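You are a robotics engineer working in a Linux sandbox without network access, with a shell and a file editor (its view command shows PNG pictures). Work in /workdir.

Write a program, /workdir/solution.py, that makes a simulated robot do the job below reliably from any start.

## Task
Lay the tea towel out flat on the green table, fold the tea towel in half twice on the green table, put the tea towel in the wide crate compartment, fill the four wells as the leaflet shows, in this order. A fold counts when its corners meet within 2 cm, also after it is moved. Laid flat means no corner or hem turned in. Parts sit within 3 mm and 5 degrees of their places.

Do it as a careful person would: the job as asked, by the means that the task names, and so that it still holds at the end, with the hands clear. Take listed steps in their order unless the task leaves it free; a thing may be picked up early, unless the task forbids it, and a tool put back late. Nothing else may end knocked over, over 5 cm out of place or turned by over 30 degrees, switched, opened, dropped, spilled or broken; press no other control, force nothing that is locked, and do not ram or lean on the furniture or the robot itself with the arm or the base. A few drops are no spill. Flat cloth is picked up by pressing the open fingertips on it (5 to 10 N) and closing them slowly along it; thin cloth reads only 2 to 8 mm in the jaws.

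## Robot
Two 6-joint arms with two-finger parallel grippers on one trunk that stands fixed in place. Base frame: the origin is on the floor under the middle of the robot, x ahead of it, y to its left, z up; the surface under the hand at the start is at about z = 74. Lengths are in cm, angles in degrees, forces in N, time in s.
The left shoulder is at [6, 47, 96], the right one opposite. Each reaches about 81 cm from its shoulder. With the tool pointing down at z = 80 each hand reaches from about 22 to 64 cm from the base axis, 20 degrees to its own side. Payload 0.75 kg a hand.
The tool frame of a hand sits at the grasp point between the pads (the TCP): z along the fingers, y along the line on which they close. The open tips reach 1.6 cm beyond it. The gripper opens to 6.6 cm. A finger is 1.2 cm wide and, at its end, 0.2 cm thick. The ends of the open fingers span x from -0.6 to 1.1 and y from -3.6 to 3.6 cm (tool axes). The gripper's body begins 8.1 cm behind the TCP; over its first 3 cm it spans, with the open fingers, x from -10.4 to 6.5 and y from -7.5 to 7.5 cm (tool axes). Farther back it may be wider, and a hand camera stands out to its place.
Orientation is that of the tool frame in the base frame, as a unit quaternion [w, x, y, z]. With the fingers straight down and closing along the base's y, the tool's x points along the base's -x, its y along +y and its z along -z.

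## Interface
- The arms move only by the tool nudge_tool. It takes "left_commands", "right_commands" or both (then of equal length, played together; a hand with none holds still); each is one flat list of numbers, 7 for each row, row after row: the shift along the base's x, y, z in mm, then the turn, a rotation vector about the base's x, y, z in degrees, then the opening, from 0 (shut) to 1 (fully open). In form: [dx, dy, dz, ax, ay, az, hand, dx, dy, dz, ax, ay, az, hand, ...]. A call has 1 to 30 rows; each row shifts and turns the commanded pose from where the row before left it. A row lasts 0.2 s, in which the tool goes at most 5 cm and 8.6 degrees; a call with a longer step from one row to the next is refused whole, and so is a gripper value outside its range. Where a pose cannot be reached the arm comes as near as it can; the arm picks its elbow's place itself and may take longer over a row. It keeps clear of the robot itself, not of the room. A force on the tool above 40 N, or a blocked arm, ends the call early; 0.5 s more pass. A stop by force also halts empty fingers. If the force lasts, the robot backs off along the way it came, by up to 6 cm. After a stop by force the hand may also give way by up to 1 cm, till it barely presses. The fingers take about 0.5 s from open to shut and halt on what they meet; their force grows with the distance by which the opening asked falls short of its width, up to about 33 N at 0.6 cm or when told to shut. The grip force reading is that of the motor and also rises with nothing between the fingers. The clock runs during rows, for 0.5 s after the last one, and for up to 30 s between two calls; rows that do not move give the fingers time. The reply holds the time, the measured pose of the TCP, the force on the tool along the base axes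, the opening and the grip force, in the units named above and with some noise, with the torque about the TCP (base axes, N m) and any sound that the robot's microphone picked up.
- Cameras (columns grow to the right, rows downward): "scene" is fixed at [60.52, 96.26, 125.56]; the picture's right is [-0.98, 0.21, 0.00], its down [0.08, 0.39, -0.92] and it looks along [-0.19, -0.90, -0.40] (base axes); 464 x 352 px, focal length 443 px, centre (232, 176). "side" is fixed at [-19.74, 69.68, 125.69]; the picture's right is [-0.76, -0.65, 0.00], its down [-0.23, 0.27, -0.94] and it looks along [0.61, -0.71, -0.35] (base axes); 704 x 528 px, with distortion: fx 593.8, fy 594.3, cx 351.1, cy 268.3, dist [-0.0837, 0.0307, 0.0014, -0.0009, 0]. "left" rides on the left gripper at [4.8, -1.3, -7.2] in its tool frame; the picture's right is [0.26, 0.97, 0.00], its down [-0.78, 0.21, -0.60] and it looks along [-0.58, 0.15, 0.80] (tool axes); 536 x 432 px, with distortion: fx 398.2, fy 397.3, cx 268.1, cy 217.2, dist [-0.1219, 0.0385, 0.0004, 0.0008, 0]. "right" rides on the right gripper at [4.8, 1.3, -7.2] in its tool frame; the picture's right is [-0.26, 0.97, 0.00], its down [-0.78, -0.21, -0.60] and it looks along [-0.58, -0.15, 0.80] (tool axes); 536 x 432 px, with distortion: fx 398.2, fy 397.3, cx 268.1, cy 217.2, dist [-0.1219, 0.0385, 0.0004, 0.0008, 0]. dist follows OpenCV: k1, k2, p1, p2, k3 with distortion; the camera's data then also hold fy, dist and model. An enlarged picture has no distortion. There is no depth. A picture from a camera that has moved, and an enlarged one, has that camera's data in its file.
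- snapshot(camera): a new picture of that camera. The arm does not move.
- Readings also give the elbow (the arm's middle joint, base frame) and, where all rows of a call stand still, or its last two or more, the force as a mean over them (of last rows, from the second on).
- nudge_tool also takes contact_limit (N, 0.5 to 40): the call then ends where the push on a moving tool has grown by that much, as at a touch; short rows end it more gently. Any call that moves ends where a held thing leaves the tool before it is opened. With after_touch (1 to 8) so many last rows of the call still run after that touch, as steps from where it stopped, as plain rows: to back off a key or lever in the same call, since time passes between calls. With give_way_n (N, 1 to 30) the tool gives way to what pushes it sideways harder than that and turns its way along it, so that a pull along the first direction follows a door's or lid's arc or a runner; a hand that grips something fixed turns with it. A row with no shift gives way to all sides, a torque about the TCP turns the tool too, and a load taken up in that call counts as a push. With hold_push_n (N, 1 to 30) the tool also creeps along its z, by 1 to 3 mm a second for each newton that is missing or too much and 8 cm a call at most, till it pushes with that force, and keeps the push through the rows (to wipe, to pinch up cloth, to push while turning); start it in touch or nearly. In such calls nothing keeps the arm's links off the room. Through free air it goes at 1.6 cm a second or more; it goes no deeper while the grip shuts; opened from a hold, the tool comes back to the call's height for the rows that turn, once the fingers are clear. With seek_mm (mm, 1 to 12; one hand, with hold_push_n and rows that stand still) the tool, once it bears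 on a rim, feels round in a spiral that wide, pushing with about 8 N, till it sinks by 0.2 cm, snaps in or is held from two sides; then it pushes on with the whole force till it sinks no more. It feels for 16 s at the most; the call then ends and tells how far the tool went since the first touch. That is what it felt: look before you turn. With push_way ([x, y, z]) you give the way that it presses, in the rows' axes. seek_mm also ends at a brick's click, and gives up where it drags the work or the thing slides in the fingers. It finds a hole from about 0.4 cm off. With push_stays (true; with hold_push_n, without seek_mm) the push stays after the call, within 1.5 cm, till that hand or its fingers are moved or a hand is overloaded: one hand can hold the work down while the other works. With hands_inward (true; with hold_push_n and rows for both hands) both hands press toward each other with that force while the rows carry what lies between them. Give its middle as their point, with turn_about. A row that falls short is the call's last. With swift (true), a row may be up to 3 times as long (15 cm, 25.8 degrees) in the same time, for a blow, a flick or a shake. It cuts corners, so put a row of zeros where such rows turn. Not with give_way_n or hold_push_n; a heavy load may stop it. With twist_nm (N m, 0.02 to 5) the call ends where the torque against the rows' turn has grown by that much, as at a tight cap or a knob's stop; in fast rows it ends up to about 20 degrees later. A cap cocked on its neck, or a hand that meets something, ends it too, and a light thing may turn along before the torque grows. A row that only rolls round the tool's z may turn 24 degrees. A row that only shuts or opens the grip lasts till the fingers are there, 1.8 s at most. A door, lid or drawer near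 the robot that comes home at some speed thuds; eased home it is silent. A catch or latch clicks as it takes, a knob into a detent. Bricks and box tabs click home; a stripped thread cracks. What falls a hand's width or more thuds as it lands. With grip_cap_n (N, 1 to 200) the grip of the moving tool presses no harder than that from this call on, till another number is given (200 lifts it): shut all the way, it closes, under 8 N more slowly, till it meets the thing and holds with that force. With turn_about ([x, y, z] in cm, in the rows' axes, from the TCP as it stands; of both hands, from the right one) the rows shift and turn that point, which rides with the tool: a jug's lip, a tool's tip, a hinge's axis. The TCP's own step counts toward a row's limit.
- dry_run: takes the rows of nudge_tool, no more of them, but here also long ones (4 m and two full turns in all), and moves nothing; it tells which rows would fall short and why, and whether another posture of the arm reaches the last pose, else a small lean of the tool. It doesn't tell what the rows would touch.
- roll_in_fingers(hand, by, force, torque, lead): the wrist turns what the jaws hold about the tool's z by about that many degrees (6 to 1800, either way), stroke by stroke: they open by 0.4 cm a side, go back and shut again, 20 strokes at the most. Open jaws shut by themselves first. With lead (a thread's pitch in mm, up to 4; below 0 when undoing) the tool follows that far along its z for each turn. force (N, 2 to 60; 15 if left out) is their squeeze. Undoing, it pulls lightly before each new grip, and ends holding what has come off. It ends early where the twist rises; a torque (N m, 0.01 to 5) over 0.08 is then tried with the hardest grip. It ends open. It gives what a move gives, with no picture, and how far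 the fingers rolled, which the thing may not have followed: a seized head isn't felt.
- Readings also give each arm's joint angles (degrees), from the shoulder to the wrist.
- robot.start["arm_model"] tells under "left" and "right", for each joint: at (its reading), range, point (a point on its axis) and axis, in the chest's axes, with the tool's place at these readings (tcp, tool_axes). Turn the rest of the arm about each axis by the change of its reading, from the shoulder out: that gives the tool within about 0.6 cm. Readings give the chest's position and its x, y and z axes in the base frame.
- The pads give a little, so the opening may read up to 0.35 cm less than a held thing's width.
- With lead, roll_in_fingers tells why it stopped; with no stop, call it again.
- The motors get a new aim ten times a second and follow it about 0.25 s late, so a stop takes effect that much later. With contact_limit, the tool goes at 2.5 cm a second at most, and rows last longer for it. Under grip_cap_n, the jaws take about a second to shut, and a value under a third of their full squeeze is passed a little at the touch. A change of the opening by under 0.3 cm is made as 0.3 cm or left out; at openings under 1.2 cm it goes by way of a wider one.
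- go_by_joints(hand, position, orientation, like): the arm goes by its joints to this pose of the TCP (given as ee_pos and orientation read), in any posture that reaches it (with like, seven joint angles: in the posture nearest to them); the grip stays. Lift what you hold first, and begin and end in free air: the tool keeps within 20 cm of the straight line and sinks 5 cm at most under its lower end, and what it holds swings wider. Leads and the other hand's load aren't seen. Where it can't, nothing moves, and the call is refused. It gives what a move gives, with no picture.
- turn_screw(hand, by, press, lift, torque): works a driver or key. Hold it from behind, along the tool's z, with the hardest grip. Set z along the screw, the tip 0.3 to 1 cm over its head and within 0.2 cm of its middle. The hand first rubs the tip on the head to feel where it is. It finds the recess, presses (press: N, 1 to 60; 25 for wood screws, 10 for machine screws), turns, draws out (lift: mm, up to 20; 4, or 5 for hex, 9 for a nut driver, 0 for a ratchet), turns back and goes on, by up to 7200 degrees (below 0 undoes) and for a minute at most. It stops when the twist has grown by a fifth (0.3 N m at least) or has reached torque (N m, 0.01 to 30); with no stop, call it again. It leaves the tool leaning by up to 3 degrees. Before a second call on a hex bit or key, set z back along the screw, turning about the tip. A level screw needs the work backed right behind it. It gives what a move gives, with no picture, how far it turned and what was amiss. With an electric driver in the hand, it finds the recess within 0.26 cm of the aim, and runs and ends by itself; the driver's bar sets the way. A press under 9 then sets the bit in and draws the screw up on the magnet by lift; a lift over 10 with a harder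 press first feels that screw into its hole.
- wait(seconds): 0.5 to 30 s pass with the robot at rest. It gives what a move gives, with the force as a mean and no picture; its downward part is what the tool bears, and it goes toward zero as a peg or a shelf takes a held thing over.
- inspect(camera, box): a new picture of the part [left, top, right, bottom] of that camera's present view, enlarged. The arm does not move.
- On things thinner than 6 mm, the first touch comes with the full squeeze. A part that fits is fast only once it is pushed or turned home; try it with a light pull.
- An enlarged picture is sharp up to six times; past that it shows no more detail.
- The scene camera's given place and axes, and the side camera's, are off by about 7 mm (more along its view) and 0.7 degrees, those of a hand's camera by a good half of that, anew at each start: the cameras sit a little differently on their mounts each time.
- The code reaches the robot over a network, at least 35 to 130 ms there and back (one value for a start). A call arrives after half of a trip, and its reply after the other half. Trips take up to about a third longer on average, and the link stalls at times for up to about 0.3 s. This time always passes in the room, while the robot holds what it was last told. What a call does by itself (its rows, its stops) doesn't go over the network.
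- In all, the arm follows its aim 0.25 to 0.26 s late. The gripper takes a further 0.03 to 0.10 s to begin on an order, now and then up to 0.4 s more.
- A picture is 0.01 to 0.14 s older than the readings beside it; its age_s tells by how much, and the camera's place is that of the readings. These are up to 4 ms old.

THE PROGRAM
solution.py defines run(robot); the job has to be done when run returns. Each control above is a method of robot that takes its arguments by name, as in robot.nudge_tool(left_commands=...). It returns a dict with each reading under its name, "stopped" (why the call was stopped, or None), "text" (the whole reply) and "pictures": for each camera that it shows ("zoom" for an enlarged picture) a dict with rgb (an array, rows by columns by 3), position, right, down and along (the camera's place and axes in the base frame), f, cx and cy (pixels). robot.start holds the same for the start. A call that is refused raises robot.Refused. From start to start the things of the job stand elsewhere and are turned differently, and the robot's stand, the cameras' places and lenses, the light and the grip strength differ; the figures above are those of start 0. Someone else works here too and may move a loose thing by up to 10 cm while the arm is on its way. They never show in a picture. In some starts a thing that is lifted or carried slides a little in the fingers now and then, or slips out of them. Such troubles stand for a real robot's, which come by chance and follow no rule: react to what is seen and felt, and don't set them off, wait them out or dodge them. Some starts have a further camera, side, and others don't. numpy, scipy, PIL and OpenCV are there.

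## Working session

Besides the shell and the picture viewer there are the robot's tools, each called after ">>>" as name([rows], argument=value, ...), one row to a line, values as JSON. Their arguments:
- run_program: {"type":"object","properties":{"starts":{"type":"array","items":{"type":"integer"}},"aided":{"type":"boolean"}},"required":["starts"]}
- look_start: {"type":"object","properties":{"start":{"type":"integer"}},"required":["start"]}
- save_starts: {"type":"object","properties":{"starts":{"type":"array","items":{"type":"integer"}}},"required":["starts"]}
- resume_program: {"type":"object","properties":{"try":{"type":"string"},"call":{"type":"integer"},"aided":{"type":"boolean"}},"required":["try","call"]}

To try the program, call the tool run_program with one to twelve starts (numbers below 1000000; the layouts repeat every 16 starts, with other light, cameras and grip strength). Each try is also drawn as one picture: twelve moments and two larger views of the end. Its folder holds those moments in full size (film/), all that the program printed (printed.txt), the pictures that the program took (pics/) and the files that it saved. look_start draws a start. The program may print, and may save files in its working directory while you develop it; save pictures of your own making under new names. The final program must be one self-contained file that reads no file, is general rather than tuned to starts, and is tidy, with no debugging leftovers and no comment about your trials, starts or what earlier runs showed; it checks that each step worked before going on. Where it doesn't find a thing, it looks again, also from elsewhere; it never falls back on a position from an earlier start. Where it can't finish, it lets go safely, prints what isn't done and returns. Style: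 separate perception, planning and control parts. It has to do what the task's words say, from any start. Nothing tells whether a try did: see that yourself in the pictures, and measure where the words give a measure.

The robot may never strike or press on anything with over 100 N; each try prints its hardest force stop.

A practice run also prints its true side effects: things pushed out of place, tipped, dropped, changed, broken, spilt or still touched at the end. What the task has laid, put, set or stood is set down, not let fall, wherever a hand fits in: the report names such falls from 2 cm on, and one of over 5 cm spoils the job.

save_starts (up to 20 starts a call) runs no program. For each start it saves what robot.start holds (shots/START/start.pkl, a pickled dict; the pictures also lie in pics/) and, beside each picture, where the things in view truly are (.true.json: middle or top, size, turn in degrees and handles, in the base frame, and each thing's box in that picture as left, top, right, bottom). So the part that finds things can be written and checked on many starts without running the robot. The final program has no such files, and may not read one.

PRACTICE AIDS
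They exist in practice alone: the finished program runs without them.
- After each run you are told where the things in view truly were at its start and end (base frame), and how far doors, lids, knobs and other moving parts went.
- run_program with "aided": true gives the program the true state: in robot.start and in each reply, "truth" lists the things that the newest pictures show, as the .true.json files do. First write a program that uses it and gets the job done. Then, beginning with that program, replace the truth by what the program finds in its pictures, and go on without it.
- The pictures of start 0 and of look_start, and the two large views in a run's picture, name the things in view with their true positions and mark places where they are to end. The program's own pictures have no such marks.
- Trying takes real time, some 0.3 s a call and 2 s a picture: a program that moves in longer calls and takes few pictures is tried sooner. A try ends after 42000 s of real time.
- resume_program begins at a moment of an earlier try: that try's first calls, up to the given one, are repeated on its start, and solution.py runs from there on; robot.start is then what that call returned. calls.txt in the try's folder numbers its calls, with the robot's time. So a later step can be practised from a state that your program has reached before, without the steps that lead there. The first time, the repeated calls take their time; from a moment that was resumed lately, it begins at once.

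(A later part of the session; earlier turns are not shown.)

```bash
cd /workdir; cat src/d_towel.py src/f_plan.py
```

```text
# ======================================================================================
# Perception: the towel
# ======================================================================================

TOWEL_LENGTH, TOWEL_WIDTH = 45.2, 31.2
# A corner's place and the directions of its two hems; where they are told apart, a is the long one.
Corner = namedtuple("Corner", "p a b")
# A hem's corners by the hand that takes them, its length, whether it is a long one, and the sign
# of x on the side where the cloth lies once the hem is turned across the robot.
Hem = namedtuple("Hem", "corners length long side")


def square_corner(p, a, inside):
    return Corner(p, a, across(a) * np.sign(across(a) @ inside))


def other_way(corner):
    return Corner(corner.p, corner.b, corner.a)


class Quad:
    """Four corners: near right, far right, far left and near left."""

    def __init__(self, corners):
        self.corners = np.array(corners)
        self.centre = self.corners.mean(0)
        self.ends = {"right": self.corners[:2].mean(0), "left": self.corners[2:].mean(0)}
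        self.leftward = unit(self.ends["left"] - self.ends["right"])
        self.away = -across(self.leftward)
        sides = norm(np.roll(self.corners, -1, 0) - self.corners)
        self.widths, self.lengths = sides[::2], sides[1::2]

    def misfit(self, length, width):
        return max(abs(self.lengths - length).max(), abs(self.widths - width).max())


class Towel:
    """The outline of the cloth on the table, counter-clockwise in even steps."""

    STEP = 0.25

    def __init__(self, views, low, high, blocks):
        top = TopView(views, low, high, 0.15)
        red = top.count("red") > 0
        cloth = (top.count("cloth") > 0) & ~top.bare & top.outside(blocks, 0.3)
        cloth = ndimage.binary_fill_holes(shrunk(grown(top.patch(cloth, red), 3), 3))
        self.area, self.centre = cloth.sum() * top.cell ** 2, top.xy[cloth].mean(0)
        if (red & cloth).sum() * top.cell ** 2 < 6:
            raise Failure("the towel is not in sight")
        cells = max(cv2.findContours(cloth.astype(np.uint8), cv2.RETR_EXTERNAL, cv2.CHAIN_APPROX_NONE)[0], key=len)
        ring = ndimage.gaussian_filter1d(top.xy[cells[:, 0, 1], cells[:, 0, 0]], 1.5, axis=0, mode="wrap")
        way = np.r_[0, np.cumsum(norm(np.diff(ring, axis=0)))]
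        self.points = np.array([np.interp(np.arange(0, way[-1], self.STEP), way, part) for part in ring.T]).T
        self.outward = -across(unit(self.ahead(0.75) - self.ahead(-0.75)))
        self.seen = top.at(top.bare, self.points + self.outward * 0.7)
        self.cut = (np.minimum(self.points - low, high - self.points) < 1.2).any(1)
        self.striped = np.array([top.at(red, self.points - self.outward * depth) for depth in (0.8, 1.3, 1.8, 2.3)])

    def ahead(self, way):
        return np.roll(self.points, -round(way / self.STEP), axis=0)

    def unseen(self):
        """The middle of the longest stretch of the outline that no view shows, or None."""
        labels, count = ndimage.label(~self.seen & ~self.cut)
        longest = max((self.points[labels == k + 1] for k in range(count)), key=len, default=[])
        return longest.mean(0) if len(longest) * self.STEP > 3 else None

    def edge(self, p, way, inward, reach):
        """The straight edge that runs from near p along that way: a point on it, and its direction."""
        for band in (3.0, 1.0):
            local = (self.points - p) @ np.array([way, inward]).T
            on = self.seen & (local[:, 0] > 1) & (local[:, 0] < reach) & (abs(local[:, 1]) < band)
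            on &= self.outward @ inward < -0.8
            if on.sum() * self.STEP > 2.5:
                fit = cv2.fitLine(self.points[on].astype(np.float32), cv2.DIST_L1, 0, 0.01, 0.01).ravel().astype(float)
                way = fit[:2] * np.sign(fit[:2] @ way)
                p, inward = fit[2:] + way * ((p - fit[2:]) @ way), square_corner(p, way, inward).b
        return p, way

    def corner_near(self, guess, reach=11.0):
        """Where the edges meet that run roughly like a guessed corner's."""
        (p, a), (q, b) = self.edge(guess.p, guess.a, guess.b, reach), self.edge(guess.p, guess.b, guess.a, reach)
        if abs(a @ b) > 0.7:
            return guess
        return Corner(p + a * ((q - p) @ across(b)) / (a @ across(b)), a, b)

    def outermost(self, angle):
        """The corner that sticks out farthest along a heading."""
        p = self.points[self.seen][np.argmax(self.points[self.seen] @ along(angle))]
        corner = self.corner_near(Corner(p, along(angle + 135), along(angle - 135)))
        return corner if norm(corner.p - p) < 1.5 else corner._replace(p=p)

    @cached_property
    def quad(self):
        box = cv2.boxPoints(cv2.minAreaRect(self.points.astype(np.float32))).astype(float)
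        box = np.array(sorted(box, key=lambda p: heading(p - box.mean(0))))
        box = max((np.roll(box, k, 0) for k in range(4)), key=lambda b: unit(b[3] - b[0])[1])
        return Quad([self.corner_near(Corner(p, unit(box[(i + 1) % 4] - p), unit(box[i - 1] - p))).p
                     for i, p in enumerate(box)])

    def raggedness(self):
        """How far the outline strays from its four sides, or falls short of their corners."""
        ring = self.quad.corners.astype(np.float32)
        strays = max(abs(cv2.pointPolygonTest(ring, tuple(p), True)) for p in self.points[self.seen])
        return max(strays, norm(self.points[:, None] - ring).min(0).max())

    def measures(self, length, width, tolerance):
        """Whether the cloth lies as a rectangle of that size."""
        return self.quad.misfit(length, width) < tolerance and self.raggedness() < tolerance

    def corner_at(self, i, way):
        """The corner at a point of the outline, to be held by the hem that runs that way round."""
        a, b = (unit(self.ahead(side * 4.0)[i] - self.points[i]) for side in (way, -way))
        return Corner(self.points[i], *(along(heading(a + b) - 45 * side) for side in (way, -way)))

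    def hems(self):
        """Stretches between two corners that look like a whole hem, each with its likeness.

        The stripes end on the short hems and run alongside the long ones.
        """
        before, after = unit(self.points - self.ahead(-2.5)), unit(self.ahead(2.5) - self.points)
        bend = np.degrees(np.arctan2((across(before) * after).sum(1), (before * after).sum(1))) * self.seen
        tips = np.flatnonzero((bend == ndimage.maximum_filter1d(bend, 17, mode="wrap")) & (bend > 35))
        bordered = self.striped.any(0)
        for i, j in itertools.permutations(tips, 2):
            stretch = np.arange(i - 16, j + 16 + len(bend) * (j < i)) % len(bend)
            length, middle, beyond = (len(stretch) - 32) * self.STEP, stretch[28:-28], np.r_[stretch[:12], stretch[-12:]]
            if not 20 < length < 50:
                continue
            long = length > 37.5
            likeness = (min(bend[i], 90) + min(bend[j], 90) - max(0, abs(bend[middle]).max() - 30) / 2) / 45
            likeness -= abs(length - (TOWEL_LENGTH if long else TOWEL_WIDTH)) / 3
            if long:
                likeness += 8 * bordered[middle].mean() * (norm(self.points[i] - self.points[j]) / length) ** 2
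            else:
                labels, count = ndimage.label(self.striped[0, middle])
                stripe_ends = sum(0.4 < (labels == k + 1).sum() * self.STEP < 2.4 for k in range(count))
                likeness += min(stripe_ends, 4) * 0.75 + 3 * bordered[beyond].mean()
            first, second = self.corner_at(i, 1), self.corner_at(j, -1)
            if long and first.p[1] > second.p[1]:
                yield likeness, Hem({"left": first, "right": second}, length, long, 1)
            elif long:
                yield likeness, Hem({"left": second, "right": first}, length, long, -1)
            elif unit(second.p - first.p)[1] > 0.15:
                yield likeness, Hem({"left": other_way(second), "right": other_way(first)}, length, long, 1)


# ======================================================================================
# Planning
# ======================================================================================

CAMERA_PLACE = {"left": np.array([4.8, -1.3, -7.2]), "right": np.array([4.8, 1.3, -7.2])}
# The line of sight through the middle of the gap that the open fingers leave.
CAMERA_SIGHT = {"left": unit([-0.46, 0.15, 0.89]), "right": unit([-0.46, -0.15, 0.89])}
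FINGERTIP = np.array([0.25, 0.0, TIP_REACH])
CRUISE_Z = 87.0
PITCHES = sorted(range(-33, 43, 3), key=abs)
# The width of cloth that is gathered into a ridge by a corner; its crest's place along the long and
# the short hem, by the ridge's angle to the long hem.
RIDGE_WIDTH, RIDGE_CRESTS = 4.2, {0: (2.3, 3.4), 45: (3.15, 3.15), 90: (3.4, 2.3)}
SLANTS = {"first": 45, "later": 0}
CREASE_SHIFT, CREASE_INSET = 0.6, 2.6
SCOOP_DEPTH, SCOOP_SHIFT = 5.6, 0.0
HOME = {h: Pose(np.array([33.0, 38.0 * SIDE[h], 100.0]), tool_axes()) for h in HANDS}


def viewing_pose(hand, target, distance, R):
    return Pose(np.asarray(target, float) - R @ (CAMERA_SIGHT[hand] * distance + CAMERA_PLACE[hand]), R)


# Looks over the whole table from varied postures: x and y looked at, distance, yaw, pitch, roll.
SURVEY = {
    "left": [(37, 36, 46, 0, -20, 0), (62, 34, 46, 15, 4, 0), (58, 14, 46, -20, 8, -14), (48, 38, 34, -95, -14, 10),
             (34, 12, 38, -50, -20, 6), (46, -2, 40, -25, -2, -16), (48, 0, 32, -60, 8, 0), (46, -4, 44, -95, -4, 18),
             (44, -36, 60, -75, 26, 8), (62, -26, 56, -50, 30, -10)],
    "right": [(38, -8, 44, 25, -14, 16), (46, -8, 32, 45, 10, 0), (48, -8, 42, 75, 0, -6), (44, -34, 30, 80, -6, -14),
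              (44, -46, 36, 50, -14, 10), (46, -44, 44, 0, -10, 0), (46, -48, 40, -40, -4, -14), (44, -46, 28, 10, 0, -14),
              (66, -42, 44, 0, 26, 0), (62, -34, 46, 10, 16, 14)],
}


def survey_poses():
    return [{h: viewing_pose(h, (x, y, TABLE_Z + 2), distance, tool_axes(*angles))
             for h, (x, y, distance, *angles) in zip(HANDS, looks)} for looks in zip(*(SURVEY[h] for h in HANDS))]


def tip_pose(tip, R):
    return Pose(np.asarray(tip, float) - R @ FINGERTIP, R)


def tip_of(pose):
    return pose.p + pose.R @ FINGERTIP


def reaching(arm, tip, R, margin=3.0):
    """The fingertips at a point, the tool leaned from the axes R as little as reach demands."""
    axis = at_height(-across(unit((tip - arm.shoulder)[:2])), 0.0)
    for lean in range(0, 100, 2):
        pose = tip_pose(tip, turn_matrix(axis * lean) @ R)
        if arm.inverse(pose, margin) is not None:
            return pose
    raise Failure(f"the {arm.hand} hand cannot reach {np.round(tip)}")


# ---- keeping clear

class Block:
    """An obstacle: a box on the table whose near face may lean back."""

    def __init__(self, centre, yaw, half, top, slope=0.0):
        u, v, foot = at_height(along(yaw), 0.0), at_height(along(yaw + 90), 0.0), at_height(centre, TABLE_Z)
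        self.normals = np.array([u, v, -v, unit(UP * slope - u), UP])
        faces = [foot + u * half[0], foot + v * half[1], foot - v * half[1], foot - u * half[0], UP * top]
        self.offsets = (self.normals * faces).sum(1)

    def distance(self, points):
        beyond = points @ self.normals.T - self.offsets
        return norm(np.maximum(beyond, 0)) + np.minimum(beyond.max(-1), 0)


STAND = Block((0, 0), 0, (20, 100), 83.0)
# Balls that cover the gripper's body: x, y, z in the tool frame, and radius.
GRIPPER_BALLS = np.array([(0, 5.3, -10, 2.6), (0, -5.3, -10, 2.6), (0, 0, -11, 3.6), (-7.2, 0, -10.5, 3.3),
                          (-7.5, 0, -13.5, 3.3), (4.6, 0, -9, 2.6), (0, 0, -15.5, 4), (0, 0, -20, 4)])


def arm_balls(arm, q, width):
    """Centres and radii of balls that cover a hand and its forearm."""
    tool, (elbow, wrist) = arm.forward(q), arm.links(q)[4:]
    fingers = [(0.25, side * (width / 2 + h / 4), TIP_REACH - h, 0.6 + h / 4) for side in (1, -1) for h in (0.7, 2, 4, 6.5)]
    local = np.vstack([fingers, GRIPPER_BALLS])
    forearm = wrist + np.outer([0.2, 0.4, 0.6, 0.8], elbow - wrist)
    return np.vstack([tool.p + local[:, :3] @ tool.R.T, forearm]), np.r_[local[:, 3], [3.6] * 4]


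def gap_to_blocks(balls, blocks):
    return min((block.distance(balls[0]) - balls[1]).min() for block in blocks)


def gap_between(a, b):
    return (norm(a[0][:, None] - b[0]) - a[1][:, None] - b[1]).min()


def joint_tracks(routes):
    """Fine steps through each hand's list of joint angles, with the hands in step."""
    counts = 1 + np.max([abs(np.diff(route, axis=0)).max(1) for route in routes.values()], axis=0) // 3
    times = np.concatenate([[0]] + [i + np.arange(1, n + 1) / n for i, n in enumerate(counts)])
    return {h: np.array([np.interp(times, np.arange(len(route)), q) for q in np.transpose(route)]).T
            for h, route in routes.items()}


def plan_travel(arms, now, ends, blocks):
    """Joint tracks, stage by stage, that take hands over the things and past each other."""
    def over(hand, q, z):
        pose = arms[hand].forward(q)
        if pose.p[2] >= z:
            return q
        return arms[hand].inverse(reaching(arms[hand], tip_of(raised(pose, z - pose.p[2])), pose.R, -2), -2)

    def gap(state, moving):
        balls = {h: arm_balls(arms[h], state[h], JAW_SPAN) for h in HANDS}
        return min([gap_between(*balls.values())]
                   + [gap_to_blocks(balls[h], blocks) for h in moving if balls[h][0][0, 2] > CRUISE_Z - 4])

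    def expand(stages, z):
        state, tracks, least = dict(now), [], 9.0
        for stage in stages:
            routes = {h: [state[h], over(h, state[h], z), over(h, q, z), q] for h, q in stage.items()}
            tracks.append(joint_tracks(routes))
            for i in range(2, len(next(iter(tracks[-1].values()))), 2):
                state.update({h: track[i] for h, track in tracks[-1].items()})
                least = min(least, gap(state, stage))
            state.update(stage)
        return least, tracks

    home = {h: arms[h].inverse(HOME[h]) for h in HANDS}
    singly = [{h: q} for h, q in ends.items()]
    aside = [{h: home[h]} for h in HANDS]
    orders = [[ends], singly, singly[::-1]] if len(ends) == 2 else [[ends], [dict(home, **ends)]]
    orders += [[step, ends] for step in aside] + [[home, ends], aside + singly, aside[::-1] + singly[::-1]]
    best = (-math.inf, None)
    for z, stages in itertools.product((CRUISE_Z, CRUISE_Z + 8), orders):
        best = max(best, expand(stages, z), key=lambda plan: round(plan[0], 1))
        if best[0] >= 1.0:
            break
    if best[0] < min(0.0, gap(now, HANDS)) - 1.0:
        raise Failure("there is no free way for the hands")
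    return best[1]


def plan_look(arm, spot, distance, blocks, least_pitch=-24):
    """A clear pose from which a hand's camera looks at a spot as steeply as reach allows."""
    bearing = heading(spot[:2] - arm.shoulder[:2])
    for farther, pitch, swing in itertools.product(range(0, 31, 6), range(least_pitch, 49, 4), (0, -30, 30)):
< truncated lines 297-339 >
...orm(grid - shoulder[:2]))]


def block_of(solid, pose):
    """The obstacle that a thing is."""
    yaw = heading(max(pose.R.T[:2], key=lambda axis: norm(axis[:2])))
    extent = solid.points @ pose.R.T @ rot(2, yaw)
    slope = LEAFLET_SIZE[0] / 2 / LEAFLET_SIZE[2] if solid is LEAFLET else 0.0
    return Block(pose.p, yaw, extent[:, :2].max(0), pose.p[2] + extent[:, 2].max(), slope)


# ---- pinching, sliding and carrying cloth

class Pinch:
    """One fingertip stands on the cloth at a spot, the other a width out from it, and they shut.

    With sweep 0 they meet in the middle; with sweep 1 only the outer finger moves.  The inner
    one stands a step higher, and the cloth is later to be turned by the angle goal.
    """

    def __init__(self, arm, spot, out, width, yaw, pitch, goal=0.0, sweep=0.0, step=0.0):
        self.arm, self.spot, self.out, self.width, self.yaw, self.pitch = arm, spot, out, width, yaw, pitch
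        self.goal, self.sweep, self.step = goal, sweep, step
        self.turn, self.insets = 0.0, None

    def pose(self, width, z, shift=0.0):
        """The hand with the jaws that wide and the outer fingertip at the height z."""
        slope = self.step / max(width + 0.2, 1.5)
        R = turn_matrix(at_height(across(self.out), 0.0) * math.degrees(math.asin(slope))) @ tool_axes(self.yaw, self.pitch)
        middle = self.spot + shift + self.out * (self.width - self.sweep * (self.width - width)) / 2
        return tip_pose(at_height(middle, z + (width / 2 + 0.1) * slope + 0.6 * abs(R[2, 0])), R)

    def possible(self, blocks):
        joints = [self.arm.inverse(self.pose(w, TABLE_Z + z), 2) for w in (self.width, 0.4) for z in (0, 2.5)]
        return all(q is not None for q in joints) and gap_to_blocks(arm_balls(self.arm, joints[0], self.width), blocks) > 0.5

    @cached_property
    def balls(self):
        """The room that the hand takes when it has lifted the cloth."""
        return arm_balls(self.arm, self.arm.inverse(self.pose(0.4, TABLE_Z + 2.5)), 0.4)

    def carried(self, tip, turn=None):
        """The hand with the pinched spot at a point, turned about the vertical since the pinch."""
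        return reaching(self.arm, tip, tool_axes(self.yaw + (self.turn if turn is None else turn)))

    def undone_at(self, spot):
        """The pinch whose reverse opens this one out with the inner fingertip staying at a spot."""
        options = (Pinch(self.arm, spot, along(heading(self.out) + self.goal), self.width, self.yaw + self.goal, pitch,
                         sweep=1.0, step=self.step) for pitch in PITCHES)
        return cheapest(((abs(k.pitch), k) for k in options if k.possible([STAND])), "set the towel down")


def pinch_options(arm, spot, out, width, goal, blocks, **kind):
    """The ways to make a pinch, with their costs."""
    bearing = heading(spot - arm.shoulder[:2])
    for flip in (90, -90):
        yaw = bearing + wrap(heading(out) + flip - bearing)
        roll = max(abs(yaw - bearing), abs(yaw + goal - bearing))
        options = (Pinch(arm, spot, out, width, yaw, pitch, goal, **kind) for pitch in PITCHES)
        for pinch in itertools.islice((k for k in options if k.possible(blocks)), 1):
            yield abs(pinch.pitch) + 0.1 * roll + 2 * max(0, roll - 135), pinch


def cheapest(options, what):
    options = list(options)
    if not options:
        raise Failure(f"there is no way to {what}")
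    return min(options, key=lambda option: option[0])[1]


def ridge_pinches(arm, corner, slant, turn, bearing, blocks):
    """Pinches that raise a ridge by a corner, with their costs; about that turn later, its long hem runs along a bearing."""
    hems = np.array([corner.a, corner.b])
    crest, goal = corner.p + RIDGE_CRESTS[slant] @ hems, turn + wrap(bearing - heading(corner.a) - turn)
    for swing in (0, -12, 12, -24, 24):
        out = along(heading(-along(90 - slant) @ hems) + swing)
        for cost, pinch in pinch_options(arm, crest - out * RIDGE_WIDTH / 2, out, RIDGE_WIDTH, goal, blocks):
            pinch.insets = hems @ (pinch.spot - corner.p)
            yield cost + abs(swing), pinch


def plan_hem_pinches(arms, hem, blocks):
    """Pinches on both corners of a hem that keep the hands apart, or None if they cannot reach them."""
    turn = (90 if hem.long else 180) - heading(hem.corners["left"].p - hem.corners["right"].p)
    kinds = {h: (SLANTS["later"], turn, -90 * SIDE[h]) for h in HANDS} if hem.long else {"left": (SLANTS["first"], turn, -90), "right": (90, turn, -90)}
    options = [ridge_pinches(arms[h], hem.corners[h], *kinds[h], blocks) for h in HANDS]
    pairs = [(a_cost + b_cost + 8 * max(0, 2 - gap), {"left": a, "right": b})
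             for (a_cost, a), (b_cost, b) in itertools.product(*options) for gap in [gap_between(a.balls, b.balls)] if gap > 0]
    return cheapest(pairs, "pinch the towel's corners") if pairs else None


def plan_crease_pinch(arm, quad, blocks):
    """A pinch that raises the flat towel's middle line near one end."""
    crest = quad.ends[arm.hand] - quad.away * CREASE_SHIFT - quad.leftward * SIDE[arm.hand] * CREASE_INSET
    return cheapest(pinch_options(arm, crest - quad.away * 2.6, quad.away, 5.2, wrap(90 - heading(quad.leftward)), blocks),
                    "pinch the towel's middle")


def plan_packet_pinch(arm, quad, turn, blocks):
    """A pinch that scoops up all four layers at the folded towel's open end."""
    spot = quad.ends["right"] + quad.leftward * SCOOP_DEPTH - quad.away * SCOOP_SHIFT
    return cheapest(pinch_options(arm, spot, -quad.leftward, 6.5, turn, blocks, sweep=1.0, step=0.4), "pinch the folded towel")


class Sheet:
    """The towel held by both hands a span apart, the left one along a heading from the right and a drop lower."""

    def __init__(self, pinches, span, angle, drop=0.0):
        self.pinches, self.span, self.angle, self.drop = pinches, span, angle, drop

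    def station(self, middle, span, angle, share):
        """Each hand's point and turn."""
        return {h: (middle + at_height(along(angle) * span / 2 * SIDE[h], -self.drop * share * (h == "left")),
                    k.turn + (k.goal - k.turn) * share) for h, k in self.pinches.items()}

    def at(self, x, y, height):
        return self.station(np.array([x, y, TABLE_Z + height]), self.span, self.angle, 1.0)

    def hoisted(self, tips, x, y, height):
        """Stations that lift the towel from where the fingertips are, and turn it on the way."""
        start, gap = (tips["left"] + tips["right"]) / 2, (tips["left"] - tips["right"])[:2]
        way, span = np.array([x, y, TABLE_Z + height]) - start, min(norm(gap), self.span)
        return [self.station(start + way * [t * t, t * t, min(1, 1.3 * t)], span + (self.span - span) * min(1, 1.6 * t),
                             heading(gap) + wrap(self.angle - heading(gap)) * t, t) for t in np.linspace(0.1, 1, 10)]


def plan_pull(arms, towel, hem, near_edge):
    """By how much the towel has to slide for both hands to reach a hem's corners with ease."""
    reaches = {"left": 55 if hem.long else 61, "right": 56}
    nearest = min(0.0, near_edge + 4 - towel.points[:, 0].min())
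    shifts = np.array(list(itertools.product(np.arange(nearest, 10), range(-25, 26))))
    beyond = np.max([norm(hem.corners[h].p + shifts - arms[h].shoulder[:2]) - reaches[h] for h in HANDS], axis=0)
    return shifts[np.argmin(norm(shifts) + 4 * np.maximum(beyond, 0))]


def leading_spot(towel, way):
    """The spot well inside the towel's outline from which it is best pulled along that way."""
    spots = towel.points - towel.outward * 3.6
    spots = spots[norm(spots[:, None] - towel.points).min(1) > 3.2]
    if len(spots) == 0:
        return towel.centre
    return spots[np.argmax((spots - towel.centre) @ way - abs((spots - towel.centre) @ across(way)))]


def plan_skid(arm, start, end, yaws, z):
    """Poses that take the fingertips along the table, turning from one yaw to the other."""
    count = 3 + int(max(norm(end - start) / 1.6, abs(yaws[1] - yaws[0]) / 5))
    for pitch in PITCHES:
        height = z + 0.6 * abs(math.sin(math.radians(pitch)))
        poses = [tip_pose(at_height(xy, height), tool_axes(yaw, pitch))
                 for xy, yaw in zip(np.linspace(start, end, count), np.linspace(*yaws, count))]
        if all(arm.inverse(raised(pose, lift), 2) is not None for pose in poses for lift in (0, 3)):
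            return poses
    raise Failure(f"the {arm.hand} hand cannot slide the towel")


def plan_towel_slide(arms, towel, pull):
    """The hand that slides the heaped towel by as much of the pull as it can, and its poses."""
    start = leading_spot(towel, unit(pull))
    for end in (start + pull * share for share in (1.0, 0.8, 0.6, 0.4)):
        for hand in sorted(HANDS, key=lambda h: norm(np.array([start, end]) - arms[h].shoulder[:2]).max()):
            yaw = heading((start + end) / 2 - arms[hand].shoulder[:2])
            with contextlib.suppress(Failure):
                return hand, plan_skid(arms[hand], start, end, (yaw, yaw), TABLE_Z + 0.6)
    raise Failure("the towel is out of reach")


class EndFold:
    """The poses of a hand that holds the strip's end by its faces and lays it on the other end."""

    def __init__(self, arm, end, way, depth):
        self.arm, self.end, self.way, self.depth = arm, end, way, depth

    def at(self, beyond, height, roll):
        """The fingertips so far along the strip from where they are to lay its end down, rolled as reach allows."""
        tip = at_height(self.end + self.way * (self.depth + beyond), TABLE_Z + height)
        poses = [tip_pose(tip, tool_axes(heading(self.way) - 90, 0, roll - less)) for less in range(0, 40, 2)]
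        return next((pose for pose in poses if self.arm.inverse(pose, 1) is not None), poses[0])


# ---- carrying items

def moved_by(pose, local):
    return Pose(pose.p + pose.R @ local.p, pose.R @ local.R)


def relative(pose, frame):
    return Pose((pose.p - frame.p) @ frame.R, frame.R.T @ pose.R)


def standing(pose):
    return pose.R[2, 2] > 0.9


Grip = namedtuple("Grip", "tool width")


def grips_on(item, pose, for_well):
    """Ways to hold an item, as the tool's pose in its axes; a well needs an upright hand on the broad faces."""
    yaws = range(0, 360, 15 if item.round else 180 if for_well else 90)
    leans = [0] if for_well else range(-60, 61, 6) if standing(pose) else range(-132, 133, 6)
    for R in itertools.starmap(tool_axes, itertools.product(yaws, leans)):
        width = item.size[0] if item.round else abs(R[:2, 1]) @ item.size[:2]
        if abs(pose.R[2] @ R[:, 1]) < (0.6 if item.round else 0.2) and pose.R[2] @ R[:, 2] < -0.6:
            if standing(pose):
                tip = UP * (item.size[2] / 2 - item.hold - 1.2 * (not for_well))
            else:
                tip = R[:, 2] * 0.8 + pose.R[2] * max(0, TABLE_Z + 1.3 - pose.p[2])
            yield Grip(tip_pose(tip, R), width)


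def jaw_width(grip):
    return min(JAW_SPAN, grip.width + 2.6)


def pose_cost(arm, pose, width, blocks):
    """How awkward a pose for taking or leaving an item is; infinite if it is not clear or out of reach."""
    joints = [arm.inverse(p, 2) for p in (pose, drawn_back(pose, 7))]
    if any(q is None for q in joints):
        return math.inf
    centres, radii = arm_balls(arm, joints[0], width)
    gap = gap_to_blocks((centres, radii), blocks)
    heights = centres[:, 2] - radii - TABLE_Z
    if gap < 0.2 or heights[:8].min() < 0 or heights[8:].min() < 1:
        return math.inf
    roll = abs(joints[0][5] + joints[0][3] * math.cos(math.radians(joints[0][4])))
    return math.degrees(math.acos(np.clip(-pose.R[2, 2], -1, 1))) + 0.08 * roll + 2 * max(0, roll - 140) + 8 * max(0, 2 - gap)


def item_gap(item, pose, blocks):
    return gap_to_blocks((pose.p + item.points @ pose.R.T, 0.0), blocks)


def plan_carry(arm, item, grip, start, goal, blocks):
    """Tool poses that take an item, as low as is clear, from over its start to over its goal."""
    tools = [moved_by(pose, grip.tool) for pose in (start, goal)]
    bearings = [heading(tool.p - arm.shoulder) for tool in tools]
    turn = np.diff([b + wrap(heading(tool.R[:, 1]) - 90 - b) for b, tool in zip(bearings, tools)])[0]
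    for lift in (2.5, 5.5, 9.5):
        z = max(start.p[2] + lift, TABLE_Z + item.size.max() / 2 + lift)
        ends = Pose(at_height(start.p, z), start.R), Pose(at_height(goal.p, z), rot(2, -turn) @ goal.R)
        shares = np.linspace(0, 1, 3 + int(norm(goal.p - start.p) / 4 + abs(turn) / 25))
        poses = [Pose(pose.p, rot(2, turn * t) @ pose.R) for t in shares for pose in [blend(*ends, t)]]
        joints = [arm.inverse(moved_by(pose, grip.tool), 0) for pose in poses]
        if all(q is not None and gap_to_blocks(arm_balls(arm, q, grip.width), blocks) > 1 and item_gap(item, pose, blocks) > 0.8
               for q, pose in zip(joints, poses)) and abs(np.diff(joints, axis=0)).max() < 90:
            return [moved_by(pose, grip.tool) for pose in poses]
    return None


def plan_move(arm, item, start, goals, blocks, for_well=False):
    """The handiest grip and goal for moving an item, or None."""
    grips = grips_on(item, start, for_well)
    picks = [(pose_cost(arm, moved_by(start, grip.tool), jaw_width(grip), blocks) + 2 * grip.width, grip) for grip in grips]
    goals = [goal for goal in goals if for_well or item_gap(item, goal, blocks) > 1]
    best = (math.inf, None)
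    for pick_cost, grip in sorted(picks, key=lambda pick: pick[0]):
        for goal in goals if pick_cost < best[0] else []:
            cost = pick_cost + pose_cost(arm, moved_by(goal, grip.tool), grip.width + 1.2, blocks)
            if cost < best[0] and plan_carry(arm, item, grip, start, goal, blocks):
                best = (cost, (grip, goal))
    return best[1]


def standing_at(item, xy):
    return [item.resting(xy, yaw) for yaw in range(0, 360, 15)]


def lying_at(item, xy, pose, shoulder):
    """Poses in which an item that lies like this one has its top toward a shoulder, ready to be stood up."""
    turn = heading(shoulder[:2] - xy) - heading(pose.R[:, 2])
    return [item.resting(xy, turn + swing, pose.R) for swing in (0, -30, 30)]


def plan_drag(arm, pose, toward, blocks):
    """Poses that draw an item, lying where it cannot be gripped, into the clear under the fingertips."""
    yaw, angle = heading(pose.p - arm.shoulder), heading(toward - pose.p[:2])
    ways = [np.linspace(pose.p, pose.p + at_height(along(angle + swing), 0.0) * 8, 6) for swing in (0, 30, -30, 60, -60)]
    way = max(ways, key=lambda way: min(4.5, gap_to_blocks((way[2:], 0.0), blocks)))
    return plan_skid(arm, way[0, :2], way[-1, :2], (yaw, yaw), 2 * pose.p[2] - TABLE_Z)


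def seated_in(item, crate):
    """The item's poses in its well."""
    centre = crate.p + crate.R @ at_height(item.well, (CRATE_SIZE[2] + item.size[2]) / 2 - WELL_DEPTH)
    return [Pose(centre, crate.R @ rot(2, yaw)) for yaw in (range(0, 360, 15) if item.round else (90, 270))]
```

```bash
cd /workdir; cat src/g_rig.py
```

```text
# ======================================================================================
# Control
# ======================================================================================

GRIP_FORCE = 15
CLOTH_Z = TABLE_Z + 0.2


class Rig:
    """Moves the hands to true poses, making up for joint errors, sag and friction."""

    ROW_TIME = 0.2

    def __init__(self, robot):
        self.robot = robot
        self.reading = robot.start
        self.arms = {h: Arm(h, robot.start) for h in HANDS}
        self.blocks = [STAND]
        self.width = {h: JAW_SPAN for h in HANDS}
        self.push = {h: 0.0 for h in HANDS}
        self.goal, self.aim, self.drag, self.pivot = {}, {}, {}, {}
        for hand in HANDS:
            self.drag[hand] = np.zeros(6)
            self.resync(hand)

    # ---- readings

    def read_joints(self, hand):
        return np.array(self.reading[hand + "_joint angles"], float)[Arm.JOINTS]

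    def joints(self, hand):
        q = self.read_joints(hand)
        return q + self.arms[hand].offset(q)

    def pose(self, hand):
        return self.arms[hand].forward(self.joints(hand))

    def opening(self, hand):
        return self.reading[hand + "_opening"]

    def force(self, hand):
        return np.array(self.reading[hand + "_force"], float)

    def look(self, hand):
        picture = self.robot.snapshot(camera=hand)["pictures"][hand]
        return View(picture, self.arms[hand], self.read_joints(hand), self.opening(hand))

    # ---- moving

    def aim_for(self, hand, q):
        """The pose to ask for so that the joints come to rest at the true angles q."""
        arm = self.arms[hand]
        return arm.forward(q - arm.offset(q) - arm.rest_error(q, self.drag[hand], self.push[hand]))

    def resync(self, hand):
        """Take the motors' aim anew from where the hand rests."""
        self.goal[hand] = self.pivot[hand] = self.joints(hand)
        self.aim[hand] = self.aim_for(hand, self.goal[hand])

    def target(self, hand):
        """The true pose that the hand was last sent to."""
        return self.arms[hand].forward(self.goal[hand])

    def next_row(self, hand, q, width, push):
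        """The row that takes the hand on to the joint angles q."""
        self.push[hand] = push
        moved = q - self.pivot[hand]
        self.drag[hand] = np.where(abs(moved) > 0.2, np.sign(moved), self.drag[hand])
        self.pivot[hand] = np.where(moved * self.drag[hand] > 0, q, self.pivot[hand])
        before, after = self.aim[hand], self.aim_for(hand, q)
        after = blend(before, after, 1 / max(1.0, pose_gap(before, after, 4.9, 8.4)))
        self.goal[hand], self.aim[hand], self.width[hand] = q, after, width
        return [*(after.p - before.p) * 10, *turn_vector(after.R @ before.R.T), min(1.0, width / JAW_SPAN)]

    def play(self, tracks, widths=None, pushes=None, **options):
        """Run rows of joint angles, jaw widths and downward pushes per hand; False if cut short."""
        count = max(len(track) for track in tracks.values())
        for first in range(0, count, 30):
            commands = {}
            for hand, track in tracks.items():
                columns = track, (widths or {}).get(hand, [self.width[hand]]), (pushes or {}).get(hand, [0.0])
                rows = [self.next_row(hand, *(column[min(i, len(column) - 1)] for column in columns))
                        for i in range(first, min(first + 30, count))]
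                commands[hand + "_commands"] = [float(x) for row in rows for x in row]
            self.reading = self.robot.nudge_tool(**commands, **options)
            if self.reading["stopped"] or "out of reach" in self.reading["text"]:
                for hand in tracks:
                    self.resync(hand)
                return False
        return True

    def track(self, hand, poses, counts, by_joints=False):
        """Joint angles row by row, from the hand's goal through the poses."""
        arm, track = self.arms[hand], []
        q, pose = self.goal[hand], self.target(hand)
        for goal, count in zip(poses, counts):
            end = arm.inverse(goal, -6)
            for share in np.arange(1, count + 1) / count:
                if by_joints and end is not None:
                    track.append(q + (end - q) * share)
                else:
                    track.append(arm.inverse(blend(pose, goal, share), -6))
            if any(step is None for step in track) or (by_joints and abs(end - q).max() > 200):
                raise Failure(f"the {hand} hand cannot reach {np.round(goal.p)}")
            q, pose = end, goal
        return track

    def follow(self, fine, speed, widths=None, ease=True, calm=False, **options):
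        """Run finely stepped joint tracks at speed cm/s; calm ones do not set hanging cloth swinging."""
        step, rows = min(speed * self.ROW_TIME, 3.6), 1e-6
        for hand, joints in fine.items():
            poses = [self.arms[hand].forward(q) for q in joints]
            gaps = [pose_gap(a, b, step, min(6.5, 2 + 2 * step)) for a, b in zip(poses, poses[1:])]
            rows = np.maximum(rows, np.maximum(gaps, abs(np.diff(joints, axis=0)).max(1) / 11))
        clock = np.r_[0, np.cumsum(rows)]
        times = np.linspace(0, clock[-1], math.ceil(clock[-1]) + 1)
        times = np.r_[times[1:-1], times[-1] - times[1] * np.array([0.35, 0.08] * (ease and not calm) + [0])]
        times = np.pad(times, 3 * calm, constant_values=(0, times[-1]))
        window = np.ones(4) / 4 if calm else np.ones(1)
        tracks = {h: list(np.array([np.convolve(np.interp(times, clock, q), window, "valid") for q in joints.T]).T)
                  for h, joints in fine.items()}
        return self.play(tracks, {h: [w] for h, w in (widths or {}).items()}, **options)

    def move(self, paths, speed=15.0, by_joints=False, **options):
        """Move the hands together through their poses (one or a list per hand)."""
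        paths = {h: [p] if isinstance(p, Pose) else list(p) for h, p in paths.items()}
        counts = np.max([[1 + int(pose_gap(a, b, 1.5, 4)) for a, b in zip([self.target(h)] + poses, poses)]
                         for h, poses in paths.items()], axis=0)
        fine = {h: np.array([self.goal[h]] + self.track(h, poses, counts, by_joints)) for h, poses in paths.items()}
        return self.follow(fine, speed, **options)

    def travel(self, goals, widths=None, speed=20.0, ease=True):
        """Take hands to poses by a free way; a hand that is in the way goes home."""
        ends = {h: self.arms[h].inverse(pose, -2) for h, pose in goals.items()}
        if any(q is None for q in ends.values()):
            raise Failure("a hand cannot reach its goal")
        stages = plan_travel(self.arms, self.goal, ends, self.blocks)
        for stage in stages:
            last = stage is stages[-1]
            if not self.follow(stage, speed, widths, ease and last) and not last:
                raise Failure("a hand was stopped on its way")

    def settle(self, hands, tolerance=0.15, tries=3):
        """Correct what the hands, in free air, are still off their goals."""
        for _ in range(tries):
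            goals = {h: self.goal[h] for h in hands if norm(self.pose(h).p - self.target(h).p) > tolerance}
            if not goals:
                return
            for hand in goals:
                self.resync(hand)
            self.play({h: [q, q] for h, q in goals.items()})

    def jaws(self, widths, rows=2, goals=None, **options):
        """Open or shut the jaws evenly over so many rows, while the hands go on to goals."""
        goals = {h: (goals or {}).get(h, raised(self.target(h), 0.02)) for h in widths}
        tracks = {h: self.track(h, [goals[h]], [rows + 1]) for h in widths}
        ramps = {h: np.linspace(self.width[h], w, rows + 1)[1:] for h, w in widths.items()}
        return self.play(tracks, ramps, **options)

    def tips(self):
        return {h: tip_of(self.target(h)) for h in HANDS}

    # ---- cloth

    def press(self, poses, push, starts=None):
        """Set the fingertips down with a push; returns how far above their poses they stop."""
        self.move(starts or {h: raised(pose, 1.2) for h, pose in poses.items()}, 8)
        self.settle(poses, 0.2, 2)
        self.play({h: self.track(h, [pose, pose], [3, 3]) for h, pose in poses.items()}, None,
                  {h: [0, 0, 0, push / 2, push] for h in poses})
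        return {h: float(np.clip(self.pose(h).p[2] - pose.p[2], -0.5, 0.8)) for h, pose in poses.items()}

    def wipe(self, paths, push, widths=None, **options):
        """Take the pressed fingertips through poses, one a row."""
        self.play({h: self.track(h, poses, [1] * len(poses)) for h, poses in paths.items()}, widths,
                  {h: [push] for h in paths}, **options)

    def pinch(self, pinches, push=10.0, rows=6):
        """Press the fingertips down, shut them along the table and lift them a little; a miss is tried once more."""
        z = CLOTH_Z
        self.travel({h: k.pose(k.width, z + 4) for h, k in pinches.items()}, {h: k.width for h, k in pinches.items()}, ease=False)
        for force in (push, push + 5):
            level = self.press({h: k.pose(k.width, z) for h, k in pinches.items()}, force)
            widths = {h: [k.width, *np.linspace(k.width, 0, rows + 1), 0, 0] for h, k in pinches.items()}
            self.wipe({h: [k.pose(max(0.4, w), z + level[h]) for w in widths[h][:-1]] for h, k in pinches.items()},
                      force, {h: steps[1:] for h, steps in widths.items()}, grip_cap_n=200)
            self.move({h: k.pose(0.4, z + 2.5) for h, k in pinches.items()}, 7, ease=False)
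            pinches = {h: k for h, k in pinches.items() if not self.holds([h])}
            if not pinches:
                return
            self.jaws({h: k.width for h, k in pinches.items()}, 2, {h: k.pose(k.width, z + 4) for h, k in pinches.items()})
        raise Failure("a pinch missed the towel")

    def unpinch(self, pinches, draws, push=7.0, rows=6):
        """Set pinched ridges down, open them out along the table, and draw the cloth taut."""
        z, shares = CLOTH_Z, np.linspace(0, 1, rows + 1)[1:]
        level = self.press({h: k.pose(0.4, z) for h, k in pinches.items()}, push,
                           {h: k.pose(0.4, z + 1.6, k.out) for h, k in pinches.items()})
        widths = {h: 0.4 + (k.width - 0.4) * shares for h, k in pinches.items()}
        self.wipe({h: [k.pose(w, z + level[h]) for w in [0.4, *widths[h]]]
                   + [k.pose(k.width, z + level[h], draws[h] * t) for t in (0, 0.25, 0.5, 0.75, 1, 1)]
                   for h, k in pinches.items()}, push, widths)
        self.move({h: k.pose(k.width, z + 3.5, draws[h]) for h, k in pinches.items()}, 8, ease=False)

    def iron(self, poses, push=7.0):
        """Press creases flat under the nearly shut fingertips."""
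        self.move({h: raised(pose, 3.5) for h, pose in poses.items()}, 10, widths={h: 1.3 for h in poses}, ease=False)
        self.play({h: self.track(h, [pose, pose, raised(pose, 3.5)], [5, 3, 3]) for h, pose in poses.items()}, None,
                  {h: [0] * 5 + [push] * 3 + [0] for h in poses})

    def holds(self, hands, thickness=0.08):
        return all(self.opening(h) >= thickness for h in hands)

    def carry(self, pinches, stations, speed=None, **options):
        """Take pinched cloth through stations (a point and a turn per hand); one a row if no speed is given."""
        paths = {h: [k.carried(*station[h]) for station in stations] for h, k in pinches.items()}
        for hand, pinch in pinches.items():
            pinch.turn = stations[-1][hand][1]
        for _ in range(3):
            if speed:
                done = self.move(paths, speed, by_joints=True, **options)
            else:
                done = self.play({h: self.track(h, poses, [1] * len(poses), True) for h, poses in paths.items()})
            if "force" in (self.reading["stopped"] or "") or not self.holds(pinches):
                raise Failure("the towel was lost or caught on its way")
            if done:
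                return
            passed = np.argmin(sum(norm([pose.p for pose in poses] - self.target(h).p) for h, poses in paths.items()))
            paths = {h: poses[min(passed + 1, len(poses) - 1):] for h, poses in paths.items()}

    def let_go(self, pinches, width=3.5, rise=5.0):
        """Open the outer fingers only, and rise."""
        outs = {h: at_height(along(heading(k.out) + k.turn), 0.0) for h, k in pinches.items()}
        tips = {h: self.tips()[h] + outs[h] * (width / 2 - 0.2) for h in pinches}
        self.jaws({h: width for h in pinches}, 4, {h: k.carried(tips[h]) for h, k in pinches.items()})
        self.move({h: k.carried(tips[h] + UP * rise) for h, k in pinches.items()}, 10, ease=False)

    def skid(self, hand, poses, width, push, hover=2.5):
        """Slide cloth over the table under the open fingertips."""
        self.travel(dict(HOME, **{hand: raised(poses[0], hover)}), {hand: width}, ease=False)
        level = self.press({hand: poses[0]}, push)[hand]
        self.wipe({hand: [raised(pose, level) for pose in poses[1:] + poses[-1:]]}, push)
        self.resync(hand)
        self.move({hand: raised(self.target(hand), hover + 0.5)}, 8, ease=False)

    def set_down_cloth(self):
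        """Lower whatever cloth the hands hold, and open them."""
        tips = {h: tip for h, tip in self.tips().items() if self.width[h] < 0.1}
        if tips:
            clear = min(block.distance(at_height(tip, TABLE_Z + 3)) for block in self.blocks for tip in tips.values()) > 8
            drop = max(0, min(tip[2] for tip in tips.values()) - TABLE_Z - (5 if clear else 12))
            self.move({h: reaching(self.arms[h], tip - UP * drop, self.target(h).R, -2) for h, tip in tips.items()},
                      12, by_joints=True)
            self.jaws({h: JAW_SPAN for h in tips})

    # ---- items

    def back_off(self, hand, way):
        """Draw the hand back along its fingers, if they are down among the things."""
        if tip_of(self.target(hand))[2] < CRUISE_Z - 3:
            self.move({hand: drawn_back(self.target(hand), way)}, 12, ease=False)

    def grip(self, hand, width):
        """Shut the jaws gently; True if they hold something about that wide."""
        self.jaws({hand: 0.0}, 2, grip_cap_n=GRIP_FORCE)
        self.play({hand: [self.goal[hand]] * 2})
        return abs(self.opening(hand) + 0.15 - width) < 0.5
```

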